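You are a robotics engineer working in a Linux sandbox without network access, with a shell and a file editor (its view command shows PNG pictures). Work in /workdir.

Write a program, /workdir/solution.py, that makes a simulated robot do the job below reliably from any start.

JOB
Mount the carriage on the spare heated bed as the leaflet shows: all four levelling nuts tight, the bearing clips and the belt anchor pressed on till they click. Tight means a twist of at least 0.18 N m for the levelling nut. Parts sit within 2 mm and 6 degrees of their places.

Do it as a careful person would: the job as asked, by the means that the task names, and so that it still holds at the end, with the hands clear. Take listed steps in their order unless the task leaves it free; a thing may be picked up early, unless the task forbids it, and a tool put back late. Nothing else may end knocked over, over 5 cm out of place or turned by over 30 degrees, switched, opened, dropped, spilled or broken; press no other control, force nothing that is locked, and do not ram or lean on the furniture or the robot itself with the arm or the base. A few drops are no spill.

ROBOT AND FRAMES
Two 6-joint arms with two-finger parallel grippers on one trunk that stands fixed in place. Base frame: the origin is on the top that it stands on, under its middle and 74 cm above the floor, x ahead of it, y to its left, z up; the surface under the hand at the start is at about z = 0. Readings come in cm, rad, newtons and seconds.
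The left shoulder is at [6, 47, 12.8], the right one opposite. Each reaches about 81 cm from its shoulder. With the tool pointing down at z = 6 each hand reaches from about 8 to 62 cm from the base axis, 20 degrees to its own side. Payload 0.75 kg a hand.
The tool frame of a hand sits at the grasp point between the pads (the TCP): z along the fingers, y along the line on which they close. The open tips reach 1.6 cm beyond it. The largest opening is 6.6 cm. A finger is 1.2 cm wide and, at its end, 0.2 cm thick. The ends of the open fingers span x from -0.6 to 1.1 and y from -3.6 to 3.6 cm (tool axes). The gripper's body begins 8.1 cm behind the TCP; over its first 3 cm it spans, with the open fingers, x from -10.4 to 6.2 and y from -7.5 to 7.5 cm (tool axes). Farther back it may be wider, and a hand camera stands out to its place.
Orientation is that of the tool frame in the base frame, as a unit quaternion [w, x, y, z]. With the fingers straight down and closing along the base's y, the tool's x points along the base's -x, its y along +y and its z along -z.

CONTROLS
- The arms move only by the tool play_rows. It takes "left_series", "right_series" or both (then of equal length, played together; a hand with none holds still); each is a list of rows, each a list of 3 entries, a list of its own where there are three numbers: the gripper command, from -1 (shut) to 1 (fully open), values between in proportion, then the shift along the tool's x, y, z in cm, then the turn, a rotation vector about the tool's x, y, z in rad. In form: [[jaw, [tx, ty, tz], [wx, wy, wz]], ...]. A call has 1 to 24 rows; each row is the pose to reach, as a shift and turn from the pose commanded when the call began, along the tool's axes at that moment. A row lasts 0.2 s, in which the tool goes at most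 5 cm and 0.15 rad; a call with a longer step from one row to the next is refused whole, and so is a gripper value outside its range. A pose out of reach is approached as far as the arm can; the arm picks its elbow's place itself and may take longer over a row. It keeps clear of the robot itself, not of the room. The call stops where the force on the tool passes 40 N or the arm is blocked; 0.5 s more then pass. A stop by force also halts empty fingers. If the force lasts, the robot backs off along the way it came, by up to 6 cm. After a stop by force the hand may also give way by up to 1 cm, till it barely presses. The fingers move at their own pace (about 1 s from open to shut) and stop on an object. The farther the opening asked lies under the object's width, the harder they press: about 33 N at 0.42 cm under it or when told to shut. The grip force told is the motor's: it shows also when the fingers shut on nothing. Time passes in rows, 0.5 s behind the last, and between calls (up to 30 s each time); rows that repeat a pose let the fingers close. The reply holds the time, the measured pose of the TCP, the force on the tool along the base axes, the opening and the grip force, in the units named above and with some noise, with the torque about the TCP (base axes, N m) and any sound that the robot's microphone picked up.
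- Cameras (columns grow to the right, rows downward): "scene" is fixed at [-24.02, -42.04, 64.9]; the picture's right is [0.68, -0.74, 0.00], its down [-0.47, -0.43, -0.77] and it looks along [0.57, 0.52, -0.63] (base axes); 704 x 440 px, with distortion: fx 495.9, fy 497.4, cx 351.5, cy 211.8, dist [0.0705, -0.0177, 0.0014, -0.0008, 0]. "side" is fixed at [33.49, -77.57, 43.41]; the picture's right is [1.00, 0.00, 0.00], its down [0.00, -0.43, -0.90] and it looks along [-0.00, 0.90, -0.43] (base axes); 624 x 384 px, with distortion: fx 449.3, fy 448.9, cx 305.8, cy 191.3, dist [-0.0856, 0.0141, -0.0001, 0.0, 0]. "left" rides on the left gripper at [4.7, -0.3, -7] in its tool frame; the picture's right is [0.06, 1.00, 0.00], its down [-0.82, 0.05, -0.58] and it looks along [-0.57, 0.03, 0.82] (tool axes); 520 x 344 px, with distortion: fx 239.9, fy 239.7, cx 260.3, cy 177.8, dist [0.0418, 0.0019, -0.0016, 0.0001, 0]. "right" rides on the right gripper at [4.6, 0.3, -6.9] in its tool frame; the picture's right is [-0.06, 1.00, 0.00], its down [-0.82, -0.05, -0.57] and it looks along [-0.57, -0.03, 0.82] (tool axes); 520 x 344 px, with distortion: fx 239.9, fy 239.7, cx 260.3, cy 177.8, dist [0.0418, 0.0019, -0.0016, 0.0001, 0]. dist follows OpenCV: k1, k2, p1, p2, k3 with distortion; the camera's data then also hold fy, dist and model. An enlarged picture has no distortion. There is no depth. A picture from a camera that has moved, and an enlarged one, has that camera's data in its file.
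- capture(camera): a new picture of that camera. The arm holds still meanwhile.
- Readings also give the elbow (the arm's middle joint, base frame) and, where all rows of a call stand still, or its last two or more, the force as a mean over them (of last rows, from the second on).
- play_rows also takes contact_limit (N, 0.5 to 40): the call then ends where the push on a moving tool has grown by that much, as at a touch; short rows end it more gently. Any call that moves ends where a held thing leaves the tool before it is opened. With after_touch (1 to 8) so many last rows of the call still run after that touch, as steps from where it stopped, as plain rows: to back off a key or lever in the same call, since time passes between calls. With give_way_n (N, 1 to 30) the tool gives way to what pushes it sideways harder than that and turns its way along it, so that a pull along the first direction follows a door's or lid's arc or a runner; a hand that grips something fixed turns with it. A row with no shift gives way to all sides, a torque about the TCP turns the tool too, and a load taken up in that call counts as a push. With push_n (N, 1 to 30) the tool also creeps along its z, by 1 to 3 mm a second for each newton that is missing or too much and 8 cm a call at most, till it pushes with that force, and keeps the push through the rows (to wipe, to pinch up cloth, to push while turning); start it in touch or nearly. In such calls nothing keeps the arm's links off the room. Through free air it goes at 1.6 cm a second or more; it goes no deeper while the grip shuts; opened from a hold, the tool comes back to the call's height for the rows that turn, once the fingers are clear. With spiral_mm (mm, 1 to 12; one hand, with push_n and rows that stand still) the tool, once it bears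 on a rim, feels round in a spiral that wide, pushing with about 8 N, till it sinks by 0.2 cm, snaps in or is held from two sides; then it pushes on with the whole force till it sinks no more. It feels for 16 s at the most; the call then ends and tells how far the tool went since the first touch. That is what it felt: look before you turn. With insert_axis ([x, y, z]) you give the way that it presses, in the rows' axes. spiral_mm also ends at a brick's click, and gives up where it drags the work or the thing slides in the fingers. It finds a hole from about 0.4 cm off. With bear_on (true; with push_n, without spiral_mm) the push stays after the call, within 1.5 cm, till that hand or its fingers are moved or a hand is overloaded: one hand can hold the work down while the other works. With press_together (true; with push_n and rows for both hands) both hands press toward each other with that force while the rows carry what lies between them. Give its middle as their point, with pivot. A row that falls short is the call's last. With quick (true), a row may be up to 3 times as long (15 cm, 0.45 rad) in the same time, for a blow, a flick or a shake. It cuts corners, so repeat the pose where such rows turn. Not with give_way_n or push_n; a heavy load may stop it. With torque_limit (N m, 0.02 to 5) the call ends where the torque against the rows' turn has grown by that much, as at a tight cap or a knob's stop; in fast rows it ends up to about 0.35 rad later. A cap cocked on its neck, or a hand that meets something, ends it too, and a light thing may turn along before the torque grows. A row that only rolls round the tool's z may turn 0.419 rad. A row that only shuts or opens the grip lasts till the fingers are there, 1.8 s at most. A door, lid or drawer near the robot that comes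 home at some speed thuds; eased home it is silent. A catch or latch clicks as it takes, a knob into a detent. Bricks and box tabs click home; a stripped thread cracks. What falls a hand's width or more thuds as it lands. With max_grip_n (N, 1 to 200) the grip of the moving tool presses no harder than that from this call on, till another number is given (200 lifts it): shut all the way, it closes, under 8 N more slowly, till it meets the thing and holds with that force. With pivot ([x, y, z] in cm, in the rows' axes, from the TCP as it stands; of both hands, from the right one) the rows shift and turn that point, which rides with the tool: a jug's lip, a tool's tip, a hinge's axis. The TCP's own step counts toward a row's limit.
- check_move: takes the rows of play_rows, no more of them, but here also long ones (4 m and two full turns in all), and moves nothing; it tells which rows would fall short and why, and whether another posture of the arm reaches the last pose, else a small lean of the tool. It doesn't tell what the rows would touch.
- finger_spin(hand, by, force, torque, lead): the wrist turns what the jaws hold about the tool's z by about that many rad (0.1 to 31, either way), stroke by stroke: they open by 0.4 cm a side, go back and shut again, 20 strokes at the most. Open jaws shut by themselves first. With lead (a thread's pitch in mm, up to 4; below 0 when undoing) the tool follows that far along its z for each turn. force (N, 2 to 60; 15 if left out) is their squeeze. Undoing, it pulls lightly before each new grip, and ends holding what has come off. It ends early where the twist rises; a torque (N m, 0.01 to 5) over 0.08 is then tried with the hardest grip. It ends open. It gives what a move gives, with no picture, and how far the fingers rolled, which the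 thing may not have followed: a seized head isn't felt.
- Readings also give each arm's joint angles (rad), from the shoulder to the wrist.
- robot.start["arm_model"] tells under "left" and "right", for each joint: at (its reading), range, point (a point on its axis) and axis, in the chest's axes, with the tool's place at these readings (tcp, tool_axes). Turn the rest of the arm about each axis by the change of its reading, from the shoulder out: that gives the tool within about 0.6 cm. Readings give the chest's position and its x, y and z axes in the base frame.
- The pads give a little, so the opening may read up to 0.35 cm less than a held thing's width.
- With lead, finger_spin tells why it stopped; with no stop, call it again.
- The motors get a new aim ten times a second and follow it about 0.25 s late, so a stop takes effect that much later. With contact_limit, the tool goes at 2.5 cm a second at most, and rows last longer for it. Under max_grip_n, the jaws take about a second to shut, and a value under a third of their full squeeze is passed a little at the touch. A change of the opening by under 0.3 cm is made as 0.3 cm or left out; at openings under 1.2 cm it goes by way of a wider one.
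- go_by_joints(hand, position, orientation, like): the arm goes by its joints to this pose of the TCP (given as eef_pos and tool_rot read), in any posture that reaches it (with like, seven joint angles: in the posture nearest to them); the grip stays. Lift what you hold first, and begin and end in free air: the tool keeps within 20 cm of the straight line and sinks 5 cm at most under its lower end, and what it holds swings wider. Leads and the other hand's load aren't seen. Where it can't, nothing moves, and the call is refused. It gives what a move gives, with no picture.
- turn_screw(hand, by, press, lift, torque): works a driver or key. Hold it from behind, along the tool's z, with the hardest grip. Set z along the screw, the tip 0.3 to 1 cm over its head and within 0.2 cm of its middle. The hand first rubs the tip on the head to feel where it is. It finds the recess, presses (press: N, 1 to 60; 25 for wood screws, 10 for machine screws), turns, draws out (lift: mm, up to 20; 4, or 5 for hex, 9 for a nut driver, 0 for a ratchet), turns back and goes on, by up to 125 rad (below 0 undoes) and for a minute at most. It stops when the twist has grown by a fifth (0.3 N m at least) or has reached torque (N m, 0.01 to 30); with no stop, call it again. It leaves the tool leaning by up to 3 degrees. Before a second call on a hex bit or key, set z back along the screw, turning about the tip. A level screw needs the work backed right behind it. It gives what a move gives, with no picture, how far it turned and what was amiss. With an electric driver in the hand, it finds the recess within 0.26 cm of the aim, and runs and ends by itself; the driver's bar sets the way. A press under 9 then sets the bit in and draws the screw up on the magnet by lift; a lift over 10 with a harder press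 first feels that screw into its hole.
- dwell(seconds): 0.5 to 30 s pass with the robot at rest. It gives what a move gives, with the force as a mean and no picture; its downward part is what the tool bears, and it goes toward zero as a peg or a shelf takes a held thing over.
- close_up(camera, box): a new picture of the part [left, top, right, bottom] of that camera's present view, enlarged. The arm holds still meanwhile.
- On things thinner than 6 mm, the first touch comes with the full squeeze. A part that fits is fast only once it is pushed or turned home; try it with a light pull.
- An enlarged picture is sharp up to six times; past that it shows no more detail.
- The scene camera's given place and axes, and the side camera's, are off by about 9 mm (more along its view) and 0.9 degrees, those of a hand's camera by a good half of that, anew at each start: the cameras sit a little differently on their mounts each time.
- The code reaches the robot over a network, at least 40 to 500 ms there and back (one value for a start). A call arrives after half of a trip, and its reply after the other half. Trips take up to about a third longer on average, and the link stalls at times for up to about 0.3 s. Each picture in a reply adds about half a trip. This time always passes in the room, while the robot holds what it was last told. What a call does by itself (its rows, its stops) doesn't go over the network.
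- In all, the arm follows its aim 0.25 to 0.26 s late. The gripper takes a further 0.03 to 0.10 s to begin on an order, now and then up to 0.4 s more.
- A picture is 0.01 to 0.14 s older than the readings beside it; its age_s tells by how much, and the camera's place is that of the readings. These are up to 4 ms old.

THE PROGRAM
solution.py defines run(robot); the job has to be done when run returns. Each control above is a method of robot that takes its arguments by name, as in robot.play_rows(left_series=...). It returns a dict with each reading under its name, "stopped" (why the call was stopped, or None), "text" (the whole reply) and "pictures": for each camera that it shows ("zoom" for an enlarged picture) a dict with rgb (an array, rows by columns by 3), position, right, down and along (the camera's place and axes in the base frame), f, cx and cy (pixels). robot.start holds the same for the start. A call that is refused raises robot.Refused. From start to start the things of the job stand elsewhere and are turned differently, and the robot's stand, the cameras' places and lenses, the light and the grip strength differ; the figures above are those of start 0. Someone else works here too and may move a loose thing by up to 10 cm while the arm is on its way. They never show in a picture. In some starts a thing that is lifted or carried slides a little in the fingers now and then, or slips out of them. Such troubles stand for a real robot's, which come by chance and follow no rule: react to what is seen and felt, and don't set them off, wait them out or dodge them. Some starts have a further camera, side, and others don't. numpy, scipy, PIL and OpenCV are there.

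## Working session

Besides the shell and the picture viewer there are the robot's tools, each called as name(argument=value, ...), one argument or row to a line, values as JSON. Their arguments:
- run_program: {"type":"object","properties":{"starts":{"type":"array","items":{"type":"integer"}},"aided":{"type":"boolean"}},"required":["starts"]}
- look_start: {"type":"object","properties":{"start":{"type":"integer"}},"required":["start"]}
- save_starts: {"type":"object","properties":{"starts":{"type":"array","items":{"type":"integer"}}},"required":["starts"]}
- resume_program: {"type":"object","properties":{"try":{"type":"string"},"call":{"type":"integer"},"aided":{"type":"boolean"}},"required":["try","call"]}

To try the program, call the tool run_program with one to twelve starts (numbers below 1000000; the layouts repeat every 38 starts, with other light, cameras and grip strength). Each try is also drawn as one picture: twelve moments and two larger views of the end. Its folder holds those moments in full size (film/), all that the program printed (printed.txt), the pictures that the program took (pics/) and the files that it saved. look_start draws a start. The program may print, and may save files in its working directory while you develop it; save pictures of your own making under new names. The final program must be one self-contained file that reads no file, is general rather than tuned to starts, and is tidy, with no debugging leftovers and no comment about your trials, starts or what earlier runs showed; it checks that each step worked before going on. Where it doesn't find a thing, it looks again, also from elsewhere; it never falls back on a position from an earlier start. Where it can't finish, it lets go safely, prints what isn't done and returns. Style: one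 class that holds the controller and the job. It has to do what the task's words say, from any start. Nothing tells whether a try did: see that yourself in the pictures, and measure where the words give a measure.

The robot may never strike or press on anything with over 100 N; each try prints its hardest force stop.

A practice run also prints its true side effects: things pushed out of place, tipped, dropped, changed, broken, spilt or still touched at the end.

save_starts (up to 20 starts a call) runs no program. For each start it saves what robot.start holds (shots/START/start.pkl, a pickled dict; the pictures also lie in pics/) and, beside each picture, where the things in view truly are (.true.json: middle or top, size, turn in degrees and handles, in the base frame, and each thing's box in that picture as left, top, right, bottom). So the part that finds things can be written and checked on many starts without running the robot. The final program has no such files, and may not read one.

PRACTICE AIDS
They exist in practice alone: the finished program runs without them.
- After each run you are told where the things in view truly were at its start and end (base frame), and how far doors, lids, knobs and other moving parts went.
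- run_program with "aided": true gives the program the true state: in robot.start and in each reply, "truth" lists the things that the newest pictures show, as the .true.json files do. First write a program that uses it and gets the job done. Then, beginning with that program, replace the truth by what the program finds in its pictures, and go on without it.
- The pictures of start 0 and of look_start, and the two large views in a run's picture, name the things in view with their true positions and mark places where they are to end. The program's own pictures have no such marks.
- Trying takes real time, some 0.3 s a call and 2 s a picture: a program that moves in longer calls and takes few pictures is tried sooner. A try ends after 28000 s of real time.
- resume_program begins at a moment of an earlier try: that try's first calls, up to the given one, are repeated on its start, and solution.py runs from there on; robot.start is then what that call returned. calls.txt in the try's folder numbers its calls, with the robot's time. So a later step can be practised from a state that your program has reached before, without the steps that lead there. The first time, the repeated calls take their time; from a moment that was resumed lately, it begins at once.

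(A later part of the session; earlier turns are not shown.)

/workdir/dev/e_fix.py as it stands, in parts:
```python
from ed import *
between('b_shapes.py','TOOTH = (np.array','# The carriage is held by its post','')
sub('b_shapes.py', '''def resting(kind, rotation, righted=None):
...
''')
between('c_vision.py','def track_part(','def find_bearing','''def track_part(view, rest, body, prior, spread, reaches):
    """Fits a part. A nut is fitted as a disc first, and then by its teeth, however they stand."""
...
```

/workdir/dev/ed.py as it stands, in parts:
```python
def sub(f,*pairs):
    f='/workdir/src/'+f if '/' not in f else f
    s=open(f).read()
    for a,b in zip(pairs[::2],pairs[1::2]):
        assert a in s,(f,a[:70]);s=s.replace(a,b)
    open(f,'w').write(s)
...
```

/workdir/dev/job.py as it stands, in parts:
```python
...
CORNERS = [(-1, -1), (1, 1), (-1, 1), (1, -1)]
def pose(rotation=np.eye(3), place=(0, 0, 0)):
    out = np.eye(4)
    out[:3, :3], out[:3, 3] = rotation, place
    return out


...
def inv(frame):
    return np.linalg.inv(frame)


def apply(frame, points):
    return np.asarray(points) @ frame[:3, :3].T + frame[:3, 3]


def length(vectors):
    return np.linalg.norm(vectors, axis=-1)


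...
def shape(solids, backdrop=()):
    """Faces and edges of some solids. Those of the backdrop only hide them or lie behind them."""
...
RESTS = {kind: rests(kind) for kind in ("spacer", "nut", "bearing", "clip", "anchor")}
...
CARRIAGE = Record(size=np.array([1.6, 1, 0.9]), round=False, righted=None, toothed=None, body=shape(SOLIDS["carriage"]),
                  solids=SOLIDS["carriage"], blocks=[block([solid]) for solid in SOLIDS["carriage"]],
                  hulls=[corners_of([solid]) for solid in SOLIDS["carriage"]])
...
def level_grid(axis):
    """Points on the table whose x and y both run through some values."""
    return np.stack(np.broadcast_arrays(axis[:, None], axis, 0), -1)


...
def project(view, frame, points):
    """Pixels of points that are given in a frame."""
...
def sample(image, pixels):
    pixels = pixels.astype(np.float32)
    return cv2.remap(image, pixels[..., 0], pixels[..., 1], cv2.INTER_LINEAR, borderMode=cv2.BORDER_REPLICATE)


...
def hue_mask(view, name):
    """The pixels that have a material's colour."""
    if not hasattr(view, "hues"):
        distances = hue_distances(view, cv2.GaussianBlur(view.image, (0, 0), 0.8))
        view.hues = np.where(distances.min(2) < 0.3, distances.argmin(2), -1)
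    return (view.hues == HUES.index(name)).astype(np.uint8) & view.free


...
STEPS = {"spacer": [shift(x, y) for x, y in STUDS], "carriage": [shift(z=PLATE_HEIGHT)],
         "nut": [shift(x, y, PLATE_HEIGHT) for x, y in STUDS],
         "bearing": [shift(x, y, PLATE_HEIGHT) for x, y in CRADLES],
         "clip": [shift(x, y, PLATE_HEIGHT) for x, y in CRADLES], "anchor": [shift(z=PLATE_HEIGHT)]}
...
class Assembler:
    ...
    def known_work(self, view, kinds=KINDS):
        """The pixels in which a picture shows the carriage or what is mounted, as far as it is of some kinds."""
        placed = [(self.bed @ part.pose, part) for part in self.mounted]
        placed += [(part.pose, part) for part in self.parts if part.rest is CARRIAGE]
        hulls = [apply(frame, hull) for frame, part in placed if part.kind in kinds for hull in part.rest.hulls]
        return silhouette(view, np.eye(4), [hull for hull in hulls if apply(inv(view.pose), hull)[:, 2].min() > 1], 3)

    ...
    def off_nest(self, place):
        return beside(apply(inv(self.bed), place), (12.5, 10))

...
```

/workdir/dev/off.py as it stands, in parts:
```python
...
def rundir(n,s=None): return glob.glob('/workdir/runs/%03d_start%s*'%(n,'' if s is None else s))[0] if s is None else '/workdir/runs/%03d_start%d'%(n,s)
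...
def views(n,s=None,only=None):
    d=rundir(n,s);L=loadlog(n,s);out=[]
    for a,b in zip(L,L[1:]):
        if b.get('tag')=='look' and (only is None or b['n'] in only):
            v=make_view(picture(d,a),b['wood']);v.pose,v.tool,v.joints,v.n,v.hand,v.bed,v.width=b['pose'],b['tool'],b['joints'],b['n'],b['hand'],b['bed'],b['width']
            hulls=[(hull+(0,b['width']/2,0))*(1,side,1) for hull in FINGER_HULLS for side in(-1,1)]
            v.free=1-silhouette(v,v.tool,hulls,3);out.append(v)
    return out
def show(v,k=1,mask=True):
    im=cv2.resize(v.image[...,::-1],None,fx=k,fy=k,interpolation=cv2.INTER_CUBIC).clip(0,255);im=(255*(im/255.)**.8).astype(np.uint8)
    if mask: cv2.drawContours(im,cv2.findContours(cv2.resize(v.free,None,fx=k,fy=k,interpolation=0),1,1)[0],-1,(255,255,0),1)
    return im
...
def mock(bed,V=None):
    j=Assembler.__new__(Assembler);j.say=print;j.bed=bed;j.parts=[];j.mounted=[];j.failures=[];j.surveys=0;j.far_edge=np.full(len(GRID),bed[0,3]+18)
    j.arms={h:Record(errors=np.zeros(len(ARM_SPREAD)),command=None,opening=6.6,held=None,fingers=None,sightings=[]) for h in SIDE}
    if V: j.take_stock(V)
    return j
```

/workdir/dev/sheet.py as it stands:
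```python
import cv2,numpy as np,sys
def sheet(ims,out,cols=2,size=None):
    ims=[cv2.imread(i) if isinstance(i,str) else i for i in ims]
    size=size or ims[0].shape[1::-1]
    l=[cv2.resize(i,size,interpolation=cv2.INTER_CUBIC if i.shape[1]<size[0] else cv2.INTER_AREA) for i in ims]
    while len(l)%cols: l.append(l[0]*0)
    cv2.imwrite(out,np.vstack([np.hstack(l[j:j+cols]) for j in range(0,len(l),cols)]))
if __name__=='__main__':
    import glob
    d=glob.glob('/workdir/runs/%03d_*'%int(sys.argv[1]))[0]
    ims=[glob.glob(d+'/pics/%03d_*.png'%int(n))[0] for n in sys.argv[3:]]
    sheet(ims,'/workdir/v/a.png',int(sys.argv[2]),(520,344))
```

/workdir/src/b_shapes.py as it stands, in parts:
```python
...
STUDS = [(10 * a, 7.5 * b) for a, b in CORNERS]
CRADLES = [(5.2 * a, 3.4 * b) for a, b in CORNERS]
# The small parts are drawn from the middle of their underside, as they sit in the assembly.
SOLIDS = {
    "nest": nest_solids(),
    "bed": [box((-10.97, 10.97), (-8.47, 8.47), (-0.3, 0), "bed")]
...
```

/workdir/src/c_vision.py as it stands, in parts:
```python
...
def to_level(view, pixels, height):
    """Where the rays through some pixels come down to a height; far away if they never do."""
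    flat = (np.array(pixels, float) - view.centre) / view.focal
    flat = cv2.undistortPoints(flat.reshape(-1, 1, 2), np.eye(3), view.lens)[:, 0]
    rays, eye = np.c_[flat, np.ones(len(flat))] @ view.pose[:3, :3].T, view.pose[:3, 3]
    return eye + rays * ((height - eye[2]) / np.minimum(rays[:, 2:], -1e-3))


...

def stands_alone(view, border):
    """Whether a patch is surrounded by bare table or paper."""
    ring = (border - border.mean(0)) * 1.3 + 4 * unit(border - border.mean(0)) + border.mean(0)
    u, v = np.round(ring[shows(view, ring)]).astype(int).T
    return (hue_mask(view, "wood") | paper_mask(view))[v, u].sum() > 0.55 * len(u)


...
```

View /workdir/runs/056_start260/film.png

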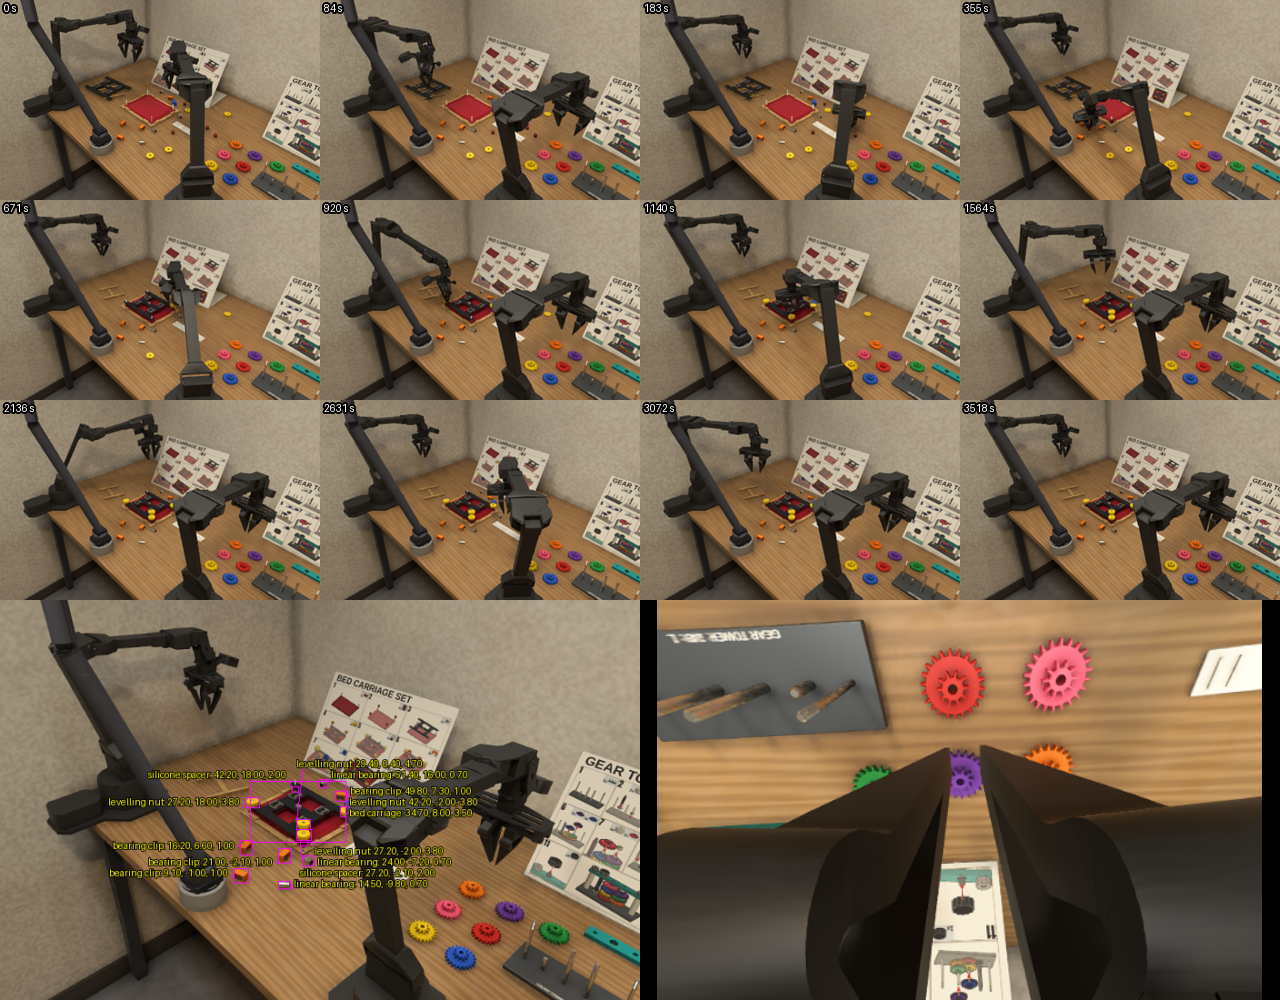

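```bash
cd /workdir; cat > dev/bs.py <<'E'
import sys,re,glob,numpy as np
rows=[]
for r in sys.argv[1:]:
  for f in sorted(glob.glob(f'/workdir/runs/{r}_start*/dev.txt')):
    L=open(f).read().split('\n');cur=None
    for i,l in enumerate(L):
        if 'picked bearing' in l: cur=dict(n=0,pick=l,stops=[])
        if 'picked' in l and 'bearing' not in l: cur=None
        if cur and '] gauge' in l: cur['g']=l
        if cur and '] stop ' in l: cur['stops'].append(l)
        if cur and 'misfit bearing' in l:
            v=lambda s,k:[float(x) for x in re.findall(r'\[([^\]]*)\]',s)[k].split()]
            e=v(l,-1);s=cur['stops'][-1];h=float(s.split()[3])
            rows.append((f.split('/')[-2],h,len(cur['stops']),e[3],v(s,-1),v(cur['g'],-2),v(cur['g'],-1),[float(x.split()[3]) for x in cur['stops']]));cur=None
print(len(rows))
for r in sorted(rows,key=lambda r:-abs(r[3]))[:9]: print(r)
h=np.array([r[1] for r in rows]);print(np.histogram(h,np.arange(-0.1,0.22,0.03)))
print(np.bincount([r[2] for r in rows]))
print(np.histogram([x for r in rows for x in r[7][:-1]],np.arange(0.15,0.6,0.03)))
E
python dev/bs.py 047 048 049 050 052 056
```

```text
271
('048_start218', 0.05, 2, 8.49, [-0.05, 0.01, -0.04], [0.22, 0.01, 2.35], [9.02, -0.24], [0.34, 0.05])
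('052_start253', -0.02, 1, 7.82, [-0.04, -0.04, 0.02], [0.54, -0.08, 2.83], [9.94, -0.02], [-0.02])
('049_start229', 0.07, 2, 6.77, [0.01, 0.01, -0.07], [0.28, 0.0, 2.43], [-9.4, -0.39], [0.27, 0.07])
('056_start266', 0.15, 3, 5.07, [-0.03, 0.01, -0.16], [0.56, -0.02, 2.3], [0.22, 0.56], [0.24, 0.25, 0.15])
('052_start250', 0.11, 2, 3.53, [0.08, 0.08, -0.11], [0.56, 0.06, 2.42], [-0.38, -1.22], [0.24, 0.11])
('047_start201', 0.03, 1, 2.41, [0.03, 0.0, -0.04], [0.42, 0.02, 2.27], [9.35, -0.58], [0.03])
('048_start212', -0.01, 1, -1.82, [0.04, -0.0, 0.01], [0.37, 0.0, 2.31], [0.26, -0.27], [-0.01])
('048_start204', -0.04, 1, 1.7, [0.03, -0.03, 0.04], [0.35, 0.02, 2.36], [0.27, -0.09], [-0.04])
('048_start215', 0.02, 1, 1.7, [-0.02, -0.05, -0.02], [0.5, 0.03, 2.35], [-10.27, 0.53], [0.02])
(array([ 0,  2, 31, 51, 62, 49, 51, 17,  7,  1]), array([-0.1 , -0.07, -0.04, -0.01,  0.02,  0.05,  0.08,  0.11,  0.14,
        0.17,  0.2 ]))
[  0 200  43  14   5   4   1   1   2   0   0   0   0   1]
(array([ 0,  5, 14, 26, 36, 30, 16,  6,  1,  1,  0,  0,  2,  1]), array([0.15, 0.18, 0.21, 0.24, 0.27, 0.3 , 0.33, 0.36, 0.39, 0.42, 0.45,
       0.48, 0.51, 0.54, 0.57]))
```

```bash
cd /workdir; grep -H "SLIP" runs/0{3,4,5}*_start*/dev.txt | sed 's#runs/##; s#/dev.txt##' | cut -c1-110; cat runs/0{47,48,49,50,52,56}_start*/dev.txt | grep "] picked" | python -c "
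import sys,re,collections,numpy as np
d=collections.defaultdict(list)
for l in sys.stdin:
    m=re.search(r'picked (\w+) \[.*?\] \[.*?\] ([\d.]+) (\w+) \((-?\d+), (\d+)\) \[(.*?)\]',l)
    d[m[1],int(m[5])%180,any(abs(float(x))>1 for x in m[6].split())].append(float(m[2]))
for k,v in sorted(d.items()): print(k,len(v),np.percentile(v,[0,1,50,99,100]).round(2))"
```

```text
040_start89:[264 495s] SLIP the carriage has slipped out of the left hand
044_start127:[242 384s] SLIP the carriage has slipped out of the left hand
045_start0:[287 471s] SLIP dropped
045_start0:[316 518s] SLIP dropped
045_start0:[346 566s] SLIP dropped
045_start0:[369 600s] SLIP dropped
045_start127:[278 428s] SLIP dropped
045_start127:[303 465s] SLIP dropped
045_start127:[329 502s] SLIP dropped
045_start127:[358 548s] SLIP dropped
046_start160:[478 741s] SLIP the nut has slipped out of the left hand
047_start209:[289 515s] SLIP the carriage has slipped out of the left hand
049_start221:[1935 3534s] SLIP the anchor has slipped out of the left hand
050_start233:[760 1442s] SLIP the nut has slipped out of the right hand
050_start234:[252 398s] SLIP the carriage has slipped out of the left hand
050_start234:[746 1136s] SLIP the nut has slipped out of the right hand
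050_start236:[1018 1915s] SLIP the bearing has slipped out of the right hand
050_start238:[950 1724s] SLIP the nut has slipped out of the right hand
050_start240:[289 486s] SLIP the carriage has slipped out of the left hand
053_start5:[276 434s] SLIP the carriage has slipped out of the left hand
056_start260:[792 1335s] SLIP the nut has slipped out of the right hand
056_start266:[262 455s] SLIP the carriage has slipped out of the left hand
('anchor', 0, False) 63 [1.79 1.8  1.82 1.84 1.85]
('anchor', 90, False) 54 [2.37 2.38 2.41 2.43 2.45]
('bearing', 0, False) 369 [2.26 2.27 2.29 2.31 2.44]
('bearing', 0, True) 2 [2.39 2.39 2.4  2.4  2.4 ]
('bearing', 90, False) 17 [1.36 1.36 1.37 1.39 1.39]
('bearing', 90, True) 1 [1.37 1.37 1.37 1.37 1.37]
('carriage', 0, False) 75 [0.93 0.93 0.94 0.96 0.96]
('clip', 0, False) 33 [1.31 1.32 1.48 1.51 1.51]
('clip', 90, False) 415 [2.74 2.74 2.77 2.8  2.8 ]
('clip', 90, True) 2 [2.91 2.91 2.95 2.99 2.99]
('nut', 0, False) 327 [3.18 3.18 3.25 3.3  3.3 ]
('spacer', 0, False) 351 [1.22 1.22 1.25 1.39 1.45]
```

```bash
cd /workdir; for r in 046_start160 049_start221 050_start233 050_start234 050_start236 050_start238 056_start260; do echo "== $r"; grep -E "picked|SLIP|gauge|== fitted|SEARCH|found|NOTE" runs/$r/dev.txt | grep -B3 -A2 -E "SLIP the (nut|anchor|bearing)" | cut -c1-150; done; cat dev/exp/e1[01].py
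```

```text
== 046_start160
[463 719s] == fitted nut
[474 734s] picked nut [ 25.26 -11.49   0.13] [ 0.06 -0.07  2.2 ] 3.21 left (20, 0) [ 0.  0. -0.] [-0.08  0.    0.17]
[477 741s] NOTE play_rows {'stopped': 'stopped in row 10 (left hand): the held thing left the tool; the commanded pose is now the measured one'}
[478 741s] SLIP the nut has slipped out of the left hand
[499 772s] picked nut [26.95 -7.4   0.09] [ 0.32 -0.03  2.12] 3.2 left (-10, 0) [0. 0. 0.] [0.01 0.07 0.13]
[505 782s] gauge 0.72/108 [ 0.03  0.04  0.05 -0.25  0.05 -0.09] [0.37 0.   2.09] [ 2.94 -9.47]
== 049_start221
[1898 3466s] picked anchor [27.03 -7.61  0.01] [0.3  0.   2.42] 2.4 right (0, 270) [0. 0. 0.] [ 0.03 -0.03 -0.21]
[1931 3527s] picked anchor [18.06 -0.08  0.06] [0.08 0.   2.48] 2.4 left (0, 90) [0. 0. 0.] [ 0.08  0.23 -0.02]
[1934 3533s] NOTE play_rows {'stopped': 'stopped in row 8 (left hand): the held thing left the tool; the commanded pose is now the measured one'}
[1935 3534s] SLIP the anchor has slipped out of the left hand
[1946 3556s] found anchor [17.58 14.37  0.13] [2.48 1.88 2.18]
[1950 3562s] found anchor [17.58 14.36  0.15] [2.48 1.88 2.18]
== 050_start233
[743 1408s] == fitted nut
[757 1436s] picked nut [ 61.37 -10.4    0.07] [0.65 0.   2.28] 3.27 right (-30, 0) [0. 0. 0.] [-0.07  0.04  0.21]
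[759 1441s] NOTE play_rows {'stopped': 'stopped in row 4 (right hand): the held thing left the tool; the commanded pose is now the measured one'}
[760 1442s] SLIP the nut has slipped out of the right hand
[776 1467s] picked nut [60.11 -8.44  0.07] [0.43 0.   2.15] 3.25 right (-30, 0) [0. 0. 0.] [-0.08 -0.17 -0.  ]
[808 1529s] picked nut [14.18  2.02  0.1 ] [0.24 0.   1.8 ] 3.23 left (0, 0) [0. 0. 0.] [-0.16  0.02 -0.1 ]
== 050_start234
[728 1104s] == fitted nut
[742 1129s] picked nut [ 50.62 -10.23  -0.03] [0.35 0.   2.08] 3.22 right (-10, 0) [0. 0. 0.] [-0.01 -0.04  0.09]
[745 1135s] NOTE play_rows {'stopped': 'stopped in row 11 (right hand): the held thing left the tool; the commanded pose is now the measured one'}
[746 1136s] SLIP the nut has slipped out of the right hand
[796 1223s] picked nut [50.34  9.53  0.09] [0.31 0.   1.8 ] 3.22 left (10, 0) [0. 0. 0.] [-0.05  0.04 -0.19]
[829 1280s] picked nut [15.85  0.2   0.15] [0.21 0.   1.9 ] 3.29 right (0, 0) [ 0.  0. -0.] [-0.05 -0.08  0.  ]
== 050_start236
[975 1821s] == fitted bearing
[1012 1901s] picked bearing [42.93 -6.88  0.03] [0.52 0.   1.71] 2.27 right (0, 180) [0. 0. 0.] [ 0.05 -0.18 -0.25]
[1017 1914s] NOTE play_rows {'stopped': 'stopped in row 4 (right hand): the held thing left the tool; the commanded pose is now the measured one'}
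[1018 1915s] SLIP the bearing has slipped out of the right hand
[1058 1988s] picked bearing [18.02 -0.22 -0.02] [0.36 0.   2.01] 2.27 right (0, 0) [0. 0. 0.] [-0.04 -0.02  0.06]
[1090 2043s] picked bearing [18.14 -0.27  0.03] [0.26 0.   2.2 ] 2.27 left (0, 180) [0. 0. 0.] [-0.23  0.12 -0.06]
== 050_start238
[930 1690s] == fitted nut
[946 1718s] picked nut [ 23.86 -20.15   0.19] [0.36 0.   1.92] 3.22 right (0, 0) [0. 0. 0.] [ 0.14 -0.01  0.02]
[949 1722s] NOTE play_rows {'stopped': 'stopped in row 1 (right hand): the held thing left the tool; the commanded pose is now the measured one'}
[950 1724s] SLIP the nut has slipped out of the right hand
[1006 1863s] SEARCH nut
[1069 2010s] SEARCH nut
== 056_start260
[773 1299s] == fitted nut
[787 1324s] picked nut [ 60.55 -23.06   0.01] [0.44 0.   2.12] 3.19 right (-10, 0) [0. 0. 0.] [0.04 0.01 0.15]
[791 1334s] NOTE play_rows {'stopped': 'stopped in row 8 (right hand): the held thing left the tool; the commanded pose is now the measured one'}
[792 1335s] SLIP the nut has slipped out of the right hand
[832 1419s] SEARCH nut
[889 1542s] SEARCH nut
def experiment(j):
    j.prepare()
    for kind in ('spacer','carriage'):
        for seat in STEPS[kind]: j.mount_part(kind,seat)
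    rng=np.random.default_rng(int(1000*j.bed[0,3]))
    for kind in ['nut','bearing','clip','anchor','bearing','clip','nut','bearing','anchor']:
        try:
            seat=STEPS[kind][rng.integers(len(STEPS[kind]))]
            j.parts=[p for p in j.parts if p.pose[2,3]<0.6]
            if not j.loose(kind): continue
            hand=j.fetch(kind,seat);held=j.arms[hand].held
            place=j.best_turn(hand,kind,held.offset,j.bed@seat)
            t=place@inv(held.offset);t[2,3]=10
            goal=j.tool(hand,j.raised(hand,t,0))
            back=unit((j.tool(hand)[:3,3]-goal[:3,3])*(1,1,0))*rng.uniform(0,5)
            j.travel(hand,shift(*back)@goal)
            part=Record(kind=kind,pose=j.tool(hand)@held.offset)
            j.let_go(hand)
            j.say('DROP',kind,apply(inv(j.bed),part.pose[:3,3]))
            others=list(j.parts);j.look_for(hand,part)
            new=[p for p in j.parts if p.kind==kind and all(p is not o for o in others)]
            if not new: j.say('LOST',kind);continue
            if new[0].pose[2,3]<0.6: j.say('TABLE',kind);continue
            keep=[p for p in j.parts if p.kind==kind and p is not new[0]]
            j.parts=[p for p in j.parts if all(p is not k for k in keep)]
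            def no(*a): raise RuntimeError('GAVE UP')
            j.survey=no
            try:
                hand=j.fetch(kind,seat);j.say('RESCUED',kind);j.put_down(hand,{})
            except RuntimeError as e: j.say('STUCK',kind,e)
            del j.survey;j.parts+=keep
        except Exception as e: j.say('EXC',traceback.format_exc())
    j.clear_hands()
def experiment(j):
    j.prepare()
    for kind in ('spacer','carriage'):
        for seat in STEPS[kind]: j.mount_part(kind,seat)
    up,rim=RESTS['nut'];g=j.grips('nut',rim,True)[0]
    grips=[Record(**{**vars(g),'tool':shift(z=0.15)@turn(Z,a)@up.frame@inv(rim.frame)@g.tool,'height':0.3,'style':(-52,0)}) for a in ANY_TURN]
    for k,seat in enumerate(STEPS['nut']):
        try:
            opts=[(j.best_grip(h,p,grips),h,p) for h in SIDE for p in j.loose('nut')]
            opts=sorted([o for o in opts if o[0]],key=lambda o:o[0].cost)
            if opts:
                _,hand,part=opts[0]
                if j.pick(hand,part,grips):
                    held=j.arms[hand].held
                    a=min(np.arange(0,360,1)*DEG,key=lambda a:length(untwist(inv(up.frame@inv(rim.frame)@g.tool)@turn(Z,-a)@inv(held.offset))[3:]))
                    held.offset,held.rest=held.offset@turn(Z,a)@up.frame@inv(rim.frame),rim
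                    j.put_down(hand,{});j.say('RIM',j.parts[-1].pose[:3,3])
                    place=j.parts[-1].pose;keep=j.loose('nut')[:-1]
                    j.parts=[p for p in j.parts if p.kind!='nut']
                    j.look_for(hand,Record(kind='nut',pose=place))
                    j.parts=[p for p in j.parts if p.kind!='nut' or length(p.pose[:2,3]-place[:2,3])<3]
                    j.say('SEEN',len(j.loose('nut')))
                    j.mount_part('nut',seat);j.parts+=[p for p in keep if all(length(p.pose[:2,3]-q.pose[:2,3])>2 for q in j.parts)]
                    continue
            j.say('NO RIM');j.mount_part('nut',seat)
        except Exception as e: j.say('EXC',traceback.format_exc())
    j.clear_hands()
```

```bash
cd /workdir; ls runs | grep 053; for f in runs/053_start*/dev.txt; do echo "== $f"; grep -E "DROP|LOST|TABLE|RESCUED|STUCK|FALLEN|EXC" $f | cut -c1-90 | sed 's/^\[[0-9]* [0-9]*s\] //' | tr '\n' ';' | sed 's/DROP/\nDROP/g'; echo; done; ls runs/053_start5 runs/053_start5/pics | head -30; cat dev/off.py | head -80
```

```text
053_start12
053_start20
053_start5
053_start6
== runs/053_start12/dev.txt

DROP nut [-1.69 16.56  2.13];TABLE nut;
DROP bearing [-7.5   3.71  6.75];FALLEN bearing [-10.37   3.73   0.02] [1.51 2.36 1.51];RESCUED bearing;
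DROP clip [-5.54 -4.82  6.52];LOST clip;
DROP anchor [-3.17 -0.78  6.46];FALLEN anchor [-3.19 -0.87  2.18] [2.48 1.88 2.18];RESCUED anchor;
DROP bearing [-7.56 -0.65  6.62];FALLEN bearing [-7.6  -0.6   0.01] [1.51 2.36 1.51];RESCUED bearing;
DROP clip [-5.22  3.52  6.48];FALLEN clip [-4.98  3.51  2.14] [2.88 1.6  1.88];RESCUED clip;
DROP nut [ 9.28 -6.12  7.15];FALLEN nut [ 9.24 -3.16  0.07] [3.35 3.35 1.  ];RESCUED nut;
DROP bearing [-5.74  3.72  6.46];FALLEN bearing [-5.74  3.84  2.2 ] [1.51 2.36 1.51];STUCK bearing GAVE UP;
DROP anchor [-0.22  0.09  6.34];LOST anchor;
== runs/053_start20/dev.txt

DROP nut [ 9.46 -7.79  6.8 ];TABLE nut;
DROP bearing [-5.21 -2.88  6.4 ];FALLEN bearing [-5.05 -2.99  2.2 ] [1.51 2.36 1.51];RESCUED bearing;
DROP clip [ 5.32 -3.01  6.51];FALLEN clip [ 5.51 -5.85  2.1 ] [2.88 1.6  1.88];RESCUED clip;
DROP anchor [-2.52  2.82  6.15];FALLEN anchor [-0.97  2.85  0.05] [2.18 1.88 2.48];STUCK anchor GAVE UP;
DROP bearing [-5.67  7.53  6.45];TABLE bearing;
DROP clip [2.95 5.86 6.41];FALLEN clip [ 5.33 -5.91  2.11] [2.88 1.6  1.88];RESCUED clip;
DROP nut [-14.54   7.15   7.05];TABLE nut;FALLEN bearing [-5.17 -3.06  2.18] [1.51 2.36 1.51];
DROP bearing [-8.81 -1.74  6.55];TABLE bearing;
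== runs/053_start5/dev.txt

DROP nut [-13.17   8.59   6.72];TABLE nut;
DROP bearing [ 2.05 -4.85  6.36];TABLE bearing;
DROP clip [3.86 2.78 6.32];LOST clip;
DROP anchor [-3.14  2.77  6.3 ];LOST anchor;
DROP bearing [-6.77  3.88  6.61];FALLEN bearing [ 2.07 -4.94  0.04] [1.51 2.36 1.51];STUCK bearing GAVE UP;
DROP clip [3.55 0.07 6.47];FALLEN clip [3.73 0.03 2.14] [2.88 1.6  1.88];RESCUED clip;
DROP nut [8.79 4.63 6.93];FALLEN nut [8.75 4.64 0.07] [3.35 3.35 1.  ];STUCK nut GAVE UP;
DROP bearing [-5.72 -2.24  6.45];TABLE bearing;
== runs/053_start6/dev.txt

DROP nut [-11.57  -7.63   6.86];LOST nut;
DROP bearing [5.89 1.09 6.28];FALLEN bearing [5.93 0.91 2.2 ] [1.51 2.36 1.51];FALLEN bearing [5.99 0.68 2.19] [1.51 2.36 1.51];FALLEN bearing [6.02 0.75 2.19] [1.51 2.36 1.51];FALLEN bearing [5.84 0.69 2.21] [1.51 2.36 1.51];STUCK bearing GAVE UP;
DROP clip [1.99 6.37 6.24];LOST clip;
DROP anchor [-0.47  0.85  6.16];LOST anchor;
DROP bearing [-6.35 -0.84  6.3 ];TABLE bearing;
DROP clip [ 3.07 -0.54  6.16];FALLEN clip [ 3.15 -0.6   2.15] [2.88 1.6  1.88];RESCUED clip;
DROP nut [ 9.42 -6.09  6.99];FALLEN nut [ 9.91 -2.86  0.03] [3.35 3.35 1.  ];RESCUED nut;
DROP bearing [-9.47  2.09  6.55];FALLEN bearing [6.23 0.59 2.19] [1.51 2.36 1.51];FALLEN bearing [5.9  0.67 2.21] [1.51 2.36 1.51];FALLEN bearing [-9.53  2.04 -0.  ] [1.51 2.36 1.51];RESCUED bearing;
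runs/053_start5:
calls.txt
dev.txt
film
film.png
log.pkl
pics
printed.txt
solution.py

runs/053_start5/pics:
000_left.json
000_left.png
000_right.json
000_right.png
000_scene.json
000_scene.png
000_side.json
000_side.png
007_left.json
007_left.png
010_left.json
010_left.png
011_left.json
011_left.png
013_left.json
013_left.png
016_left.json
016_left.png
018_left.json
import sys,os,glob,pickle,json; os.chdir('/workdir'); sys.path.insert(0,'/workdir/dev')
from job import *
from sheet import sheet
np.set_printoptions(precision=2,suppress=True,linewidth=200)
def rundir(n,s=None): return glob.glob('/workdir/runs/%03d_start%s*'%(n,'' if s is None else s))[0] if s is None else '/workdir/runs/%03d_start%d'%(n,s)
def loadlog(n,s=None):
    d=rundir(n,s);L=pickle.load(open(d+'/log.pkl','rb'));F=sorted([f for f in glob.glob(d+'/pics/*.png') if not os.path.basename(f).startswith('000')],key=lambda f:int(os.path.basename(f).split('_')[0]))
    E=[e for e in L if e.get('r',{}).get('pictures')]
    for e,f in zip(E[::-1],F[::-1]): e['file']=f
    return L
def picture(d,e):
    (c,p),=e['r']['pictures'].items();p=dict(p);p['rgb']=cv2.imread(e['file'])[...,::-1];return p
def views(n,s=None,only=None):
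    d=rundir(n,s);L=loadlog(n,s);out=[]
    for a,b in zip(L,L[1:]):
        if b.get('tag')=='look' and (only is None or b['n'] in only):
            v=make_view(picture(d,a),b['wood']);v.pose,v.tool,v.joints,v.n,v.hand,v.bed,v.width=b['pose'],b['tool'],b['joints'],b['n'],b['hand'],b['bed'],b['width']
            hulls=[(hull+(0,b['width']/2,0))*(1,side,1) for hull in FINGER_HULLS for side in(-1,1)]
            v.free=1-silhouette(v,v.tool,hulls,3);out.append(v)
    return out
def show(v,k=1,mask=True):
    im=cv2.resize(v.image[...,::-1],None,fx=k,fy=k,interpolation=cv2.INTER_CUBIC).clip(0,255);im=(255*(im/255.)**.8).astype(np.uint8)
    if mask: cv2.drawContours(im,cv2.findContours(cv2.resize(v.free,None,fx=k,fy=k,interpolation=0),1,1)[0],-1,(255,255,0),1)
    return im
def dots(im,v,fit,k):
    if fit.count:
        r=edge_errors(v,fit.pose,fit.edges)
        for p,e in zip(project(v,fit.pose,fit.edges.points),r): cv2.circle(im,tuple(np.round(((p+.5)*k-.5)*16).astype(int)),16,(0,255,0) if abs(e)<max(1,v.focal[0]/500) else (255,0,255),-1,cv2.LINE_AA,4)
def hueim(v):
    hue_mask(v,'wood');c=np.array([(90,130,170),(120,0,255),(0,0,130),(0,255,255),(0,130,255),(255,0,0),(230,230,230),(0,0,0)],np.uint8)
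    return c[v.hues]*v.free[...,None]
def truth(s):
    d={}
    for c in('scene','side','left','right'):
        for t in json.load(open(f'/workdir/shots/{s%38}/pics/000_{c}.true.json'))['things']: d[t['name'],tuple(t['centre'])]=t
    return list(d.values())
def fitsheet(n,s,calls,cols=2,k=1.5,out='/workdir/v/a.png',draw=True):
    L=loadlog(n,s);ims=[]
    for v in views(n,s,calls):
        im=show(v,k,False)
        for e in L:
            if draw and e.get('tag')=='fit' and e['view']==v.n: dots(im,v,Record(**e),k)
        cv2.putText(im,'%d '%v.n+' '.join('%.2f/%d'%(e['score'],e['count']) for e in L if e.get('tag')=='fit' and e['view']==v.n)[:70],(5,20),0,.6,(255,255,255),2)
        ims.append(im)
    sheet(ims,out,cols)
def wire(im,v,frame,solids,k,col=(0,255,0)):
    for base,way,m in solids:
        for ring in (base,base+way):
            P=np.concatenate([np.linspace(a,b,6) for a,b in zip(ring,np.roll(ring,-1,0))])
            cv2.polylines(im,[np.round(((project(v,frame,P)+.5)*k-.5)*16).astype(np.int32)],True,col,1,cv2.LINE_AA,4)
def mock(bed,V=None):
    j=Assembler.__new__(Assembler);j.say=print;j.bed=bed;j.parts=[];j.mounted=[];j.failures=[];j.surveys=0;j.far_edge=np.full(len(GRID),bed[0,3]+18)
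    j.arms={h:Record(errors=np.zeros(len(ARM_SPREAD)),command=None,opening=6.6,held=None,fingers=None,sightings=[]) for h in SIDE}
    if V: j.take_stock(V)
    return j
```

```bash
cd /workdir; cp -r src src_056; cat dev/ed.py; cat > dev/spot.py <<'E'
from off import *
def coloured_spot(views, bed, kind):
    points = level_grid(np.arange(-13, 13.1, 0.25)) + np.arange(0.5, 4.6, 0.25)[:, None, None, None] * (0, 0, 1)
    points = points.reshape(-1, *points.shape[2:])
    votes = 0
    for view in views:
        blur = 0.6 * view.focal[0] / length(view.pose[:3, 3] - bed[:3, 3])
        votes += sample(cv2.GaussianBlur(hue_mask(view, kind).astype(np.float32), (0, 0), blur), project(view, bed, points))
    return points.reshape(-1, 3)[votes.argmax()], votes.max()/len(views)
def bedviews(n,s,a,b):
    V=views(n,s,range(a,b));return [v for v in V if 400<v.focal[0]<460]
def job(bed,kinds):
    j=mock(bed)
    j.mounted=[Record(kind=k,rest=CARRIAGE if k=='carriage' else RESTS[k][0],pose=s) for k,c in kinds for s in STEPS[k][:c]]
    return j
if __name__=='__main__':
    import re,time
    V=bedviews(56,260,792,832);print(len(V))
    j=job(V[0].bed,[('spacer',4),('carriage',1),('nut',3)])
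    for kind in ('nut','clip','anchor','spacer'):
        W=[Record(**{**vars(v),'free':v.free&~j.known_work(v,[kind])}) for v in V]
        t=time.time();p,q=coloured_spot(W,j.bed,kind);print(kind,apply(j.bed,p),q,time.time()-t)
    sheet([show(Record(**{**vars(v),'free':v.free&~j.known_work(v,['nut'])})) for v in V],'/workdir/v/a.png',3)
    for s in (5,6,12,20):
        T=open(rundir(53,s)+'/dev.txt').read().split('\n');T=[l for l in T if re.search('DROP|LOST|TABLE|FALLEN',l)]
        for a,b in zip(T,T[1:]):
            if 'DROP' in a and 'bearing' not in a:
                V=bedviews(53,s,int(a[1:].split()[0]),int(b[1:].split()[0]))
                if not V: continue
                kind=a.split()[3];j=job(V[0].bed,[('spacer',4),('carriage',1)])
                print(s,a[-32:],b.split('] ',1)[1][:40],len(V),*coloured_spot(V,j.bed,kind))
E
cd dev; OMP_NUM_THREADS=1 python spot.py
```

```text
def sub(f,*pairs):
    f='/workdir/src/'+f if '/' not in f else f
    s=open(f).read()
    for a,b in zip(pairs[::2],pairs[1::2]):
        assert a in s,(f,a[:70]);s=s.replace(a,b)
    open(f,'w').write(s)
def between(f,a,b,new):
    f='/workdir/src/'+f if '/' not in f else f
    s=open(f).read();i=s.index(a);j=len(s) if b is None else s.index(b,i+1)
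    open(f,'w').write(s[:i]+new+s[j:])
6
nut [30.17 -0.11  4.85] 0.64318734 0.8608286380767822
clip [47.9   6.69  4.35] 0.46397486 0.7760226726531982
anchor [47.66  2.69  1.6 ] 0.41237023 0.8104369640350342
spacer [34.18 -2.85  1.6 ] 0.05014662 0.7678444385528564
5 610s] DROP clip [3.86 2.78 6.32] LOST clip 5 [3.   3.25 2.  ] 0.51006156
5  DROP anchor [-3.14  2.77  6.3 ] LOST anchor 6 [-1.75  2.75  2.5 ] 0.8796597
5 946s] DROP clip [3.55 0.07 6.47] FALLEN clip [3.73 0.03 2.14] [2.88 1.6   1 [ 3.75 -0.25  3.5 ] 0.9026116
5 1049s] DROP nut [8.79 4.63 6.93] FALLEN nut [8.75 4.64 0.07] [3.35 3.35 1 4 [8.25 4.   2.  ] 0.6263958
6  DROP nut [-11.57  -7.63   6.86] LOST nut 5 [  1. -13.   3.] 0.36372104
6 953s] DROP clip [1.99 6.37 6.24] LOST clip 6 [ -5.5 -13.    1.5] 0.5622656
6  DROP anchor [-0.47  0.85  6.16] LOST anchor 6 [0.   3.25 2.  ] 0.9148541
6 s] DROP clip [ 3.07 -0.54  6.16] FALLEN clip [ 3.15 -0.6   2.15] [2.88 1. 1 [ -5.75 -13.     2.75] 0.9051439
6 3s] DROP nut [ 9.42 -6.09  6.99] FALLEN nut [ 9.91 -2.86  0.03] [3.35 3.3 1 [ 9.5  -2.75  1.25] 0.91991854
12 s] DROP clip [-5.54 -4.82  6.52] LOST clip 6 [-7.25 -4.75  2.5 ] 0.5479217
12  DROP anchor [-3.17 -0.78  6.46] FALLEN anchor [-3.19 -0.87  2.18] [2.48  1 [-3.25 -0.75  3.25] 0.9787128
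12 s] DROP clip [-5.22  3.52  6.48] FALLEN clip [-4.98  3.51  2.14] [2.88 1. 2 [-7.75 -4.5   1.75] 0.5129797
12 7s] DROP nut [ 9.28 -6.12  7.15] FALLEN nut [ 9.24 -3.16  0.07] [3.35 3.3 1 [ 7.25 -2.    4.  ] 0.8840346
12  DROP anchor [-0.22  0.09  6.34] LOST anchor 6 [-0.5   0.25  3.75] 0.9678087
20 s] DROP clip [ 5.32 -3.01  6.51] FALLEN clip [ 5.51 -5.85  2.1 ] [2.88 1. 1 [ 5.5 -5.5  3. ] 0.8082036
20  DROP anchor [-2.52  2.82  6.15] FALLEN anchor [-0.97  2.85  0.05] [2.18  3 [-1.  3.  2.] 0.87673587
20 159s] DROP clip [2.95 5.86 6.41] FALLEN clip [ 5.33 -5.91  2.11] [2.88 1. 1 [ 5.5  -5.75  2.  ] 0.9570614
```

```bash
cd /workdir/dev; python - <<'E'
from ed import *
sub('b_shapes.py','''CRADLES = [(5.2 * a, 3.4 * b) for a, b in CORNERS]
''','''CRADLES = [(5.2 * a, 3.4 * b) for a, b in CORNERS]
# The middles of the open bays that the carriage leaves on the bed.
BAYS = [(-9.6, 0, 0), (9.6, 0, 0), (0, -3.9, 0), (0, 3.9, 0)]
''')
sub('c_vision.py','''def stands_alone(view, border):''','''def coloured_spots(views, kind):
    """The places at which several pictures agree on something of a part's colour, the surest first."""
    centres, spots = [], []
    for view in views:
        _, _, stats, middles = cv2.connectedComponentsWithStats(hue_mask(view, kind))
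        centres.append(middles[1:][stats[1:, cv2.CC_STAT_AREA] > (view.focal[0] / 30) ** 2])
    for view, own in zip(views, centres):
        for centre in own:
            ray = np.concatenate([to_level(view, [centre], height) for height in np.arange(0.5, 6, 0.1)])
            misses = [length(project(other, np.eye(4), ray)[:, None] - theirs).min(1) / other.focal[0]
                      for other, theirs in zip(views, centres) if len(theirs)]
            support = np.exp(-(np.array(misses) / 0.04) ** 2).sum(0)
            spots.append((support.max(), ray[support.argmax()]))
    return [place for support, place in sorted(spots, key=lambda spot: -spot[0]) if support > 2.3]


def stands_alone(view, border):''')
E
cd ..; ./mk.sh full; cd dev; cat > spot2.py <<'E'
from spot import bedviews,job
from off import *
import re
def spots(j,V,kind):
    W=[Record(**{**vars(v),'free':v.free&~j.known_work(v,[kind])}) for v in V]
    return [apply(inv(j.bed),p) for p in coloured_spots(W,kind) if j.off_nest(p)<0]
V=bedviews(56,260,792,832);j=job(V[0].bed,[('spacer',4),('carriage',1),('nut',3)])
print('truth',apply(inv(j.bed),(29.4,0.4,4.7)))
for kind in ('nut','clip','anchor','spacer'): print(kind,spots(j,V,kind))
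for s in (5,6,12,20):
    T=open(rundir(53,s)+'/dev.txt').read().split('\n');T=[l for l in T if re.search('DROP|LOST|TABLE|FALLEN',l)]
    for a,b in zip(T,T[1:]):
        if 'DROP' in a:
            V=bedviews(53,s,int(a[1:].split()[0]),int(b[1:].split()[0]))
            if len(V)<3: continue
            j=job(V[0].bed,[('spacer',4),('carriage',1)])
            print(s,a.split('] ',1)[1],b.split('] ',1)[1][:30],len(V),{k:[p.round(1).tolist() for p in spots(j,V,k)[:2]] for k in ('nut','clip','anchor','spacer') if spots(j,V,k)})
E
OMP_NUM_THREADS=1 python spot2.py
```

```text
1994 dev/job.py
truth [-7.74  5.52  3.6 ]
nut [array([-7.58,  5.34,  3.6 ]), array([-7.58,  5.3 ,  3.6 ]), array([-7.54,  5.29,  3.5 ]), array([-7.56,  5.41,  3.7 ])]
clip []
anchor []
spacer []
5 DROP clip [3.86 2.78 6.32] LOST clip 5 {'clip': [[3.1, 3.1, 1.9], [3.0, 3.2, 2.1]]}
5 DROP anchor [-3.14  2.77  6.3 ] LOST anchor 6 {'clip': [[3.0, 3.2, 1.9], [3.0, 3.2, 1.9]], 'anchor': [[-1.7, 2.7, 2.5], [-1.8, 2.8, 2.5]]}
5 DROP nut [8.79 4.63 6.93] FALLEN nut [8.75 4.64 0.07] [3 4 {'nut': [[8.8, 4.7, 0.9], [9.0, 4.6, 0.9]], 'clip': [[3.1, 3.2, 2.0], [3.0, 3.1, 2.0]], 'anchor': [[-1.7, 2.8, 2.5], [-1.7, 2.7, 2.5]]}
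6 DROP nut [-11.57  -7.63   6.86] LOST nut 5 {}
6 DROP clip [1.99 6.37 6.24] LOST clip 6 {'clip': [[1.9, 4.8, 1.5], [1.9, 4.8, 1.8]], 'spacer': [[2.2, 4.9, 0.7], [2.2, 4.9, 1.1]]}
6 DROP anchor [-0.47  0.85  6.16] LOST anchor 6 {'clip': [[2.0, 5.3, 1.7], [2.1, 5.3, 1.8]], 'anchor': [[-0.1, 3.3, 1.8], [-0.1, 3.3, 1.8]], 'spacer': [[11.5, -0.5, -0.6], [11.2, -0.6, -0.6]]}
6 DROP bearing [-9.47  2.09  6.55] FALLEN bearing [6.23 0.59 2.19 4 {'nut': [[10.8, -2.7, -0.6], [11.0, -2.4, -0.6]], 'clip': [[2.0, 5.3, 1.9], [2.0, 5.1, 1.9]], 'anchor': [[-0.1, 3.4, 1.9], [-0.2, 3.4, 2.0]]}
12 DROP clip [-5.54 -4.82  6.52] LOST clip 6 {'clip': [[-7.2, -4.5, 2.5], [-7.3, -4.7, 2.6]], 'spacer': [[11.1, -2.2, -0.1]]}
12 DROP bearing [-5.74  3.72  6.46] FALLEN bearing [-5.74  3.84  2 3 {}
12 DROP anchor [-0.22  0.09  6.34] LOST anchor 6 {'clip': [[-7.1, -4.6, 2.5], [-7.1, -4.5, 2.3]], 'anchor': [[-0.4, 0.1, 3.6], [-0.4, 0.1, 3.6]]}
20 DROP anchor [-2.52  2.82  6.15] FALLEN anchor [-0.97  2.85  0. 3 {'anchor': [[-1.0, 2.9, 2.2], [-1.0, 2.9, 2.3]]}
```

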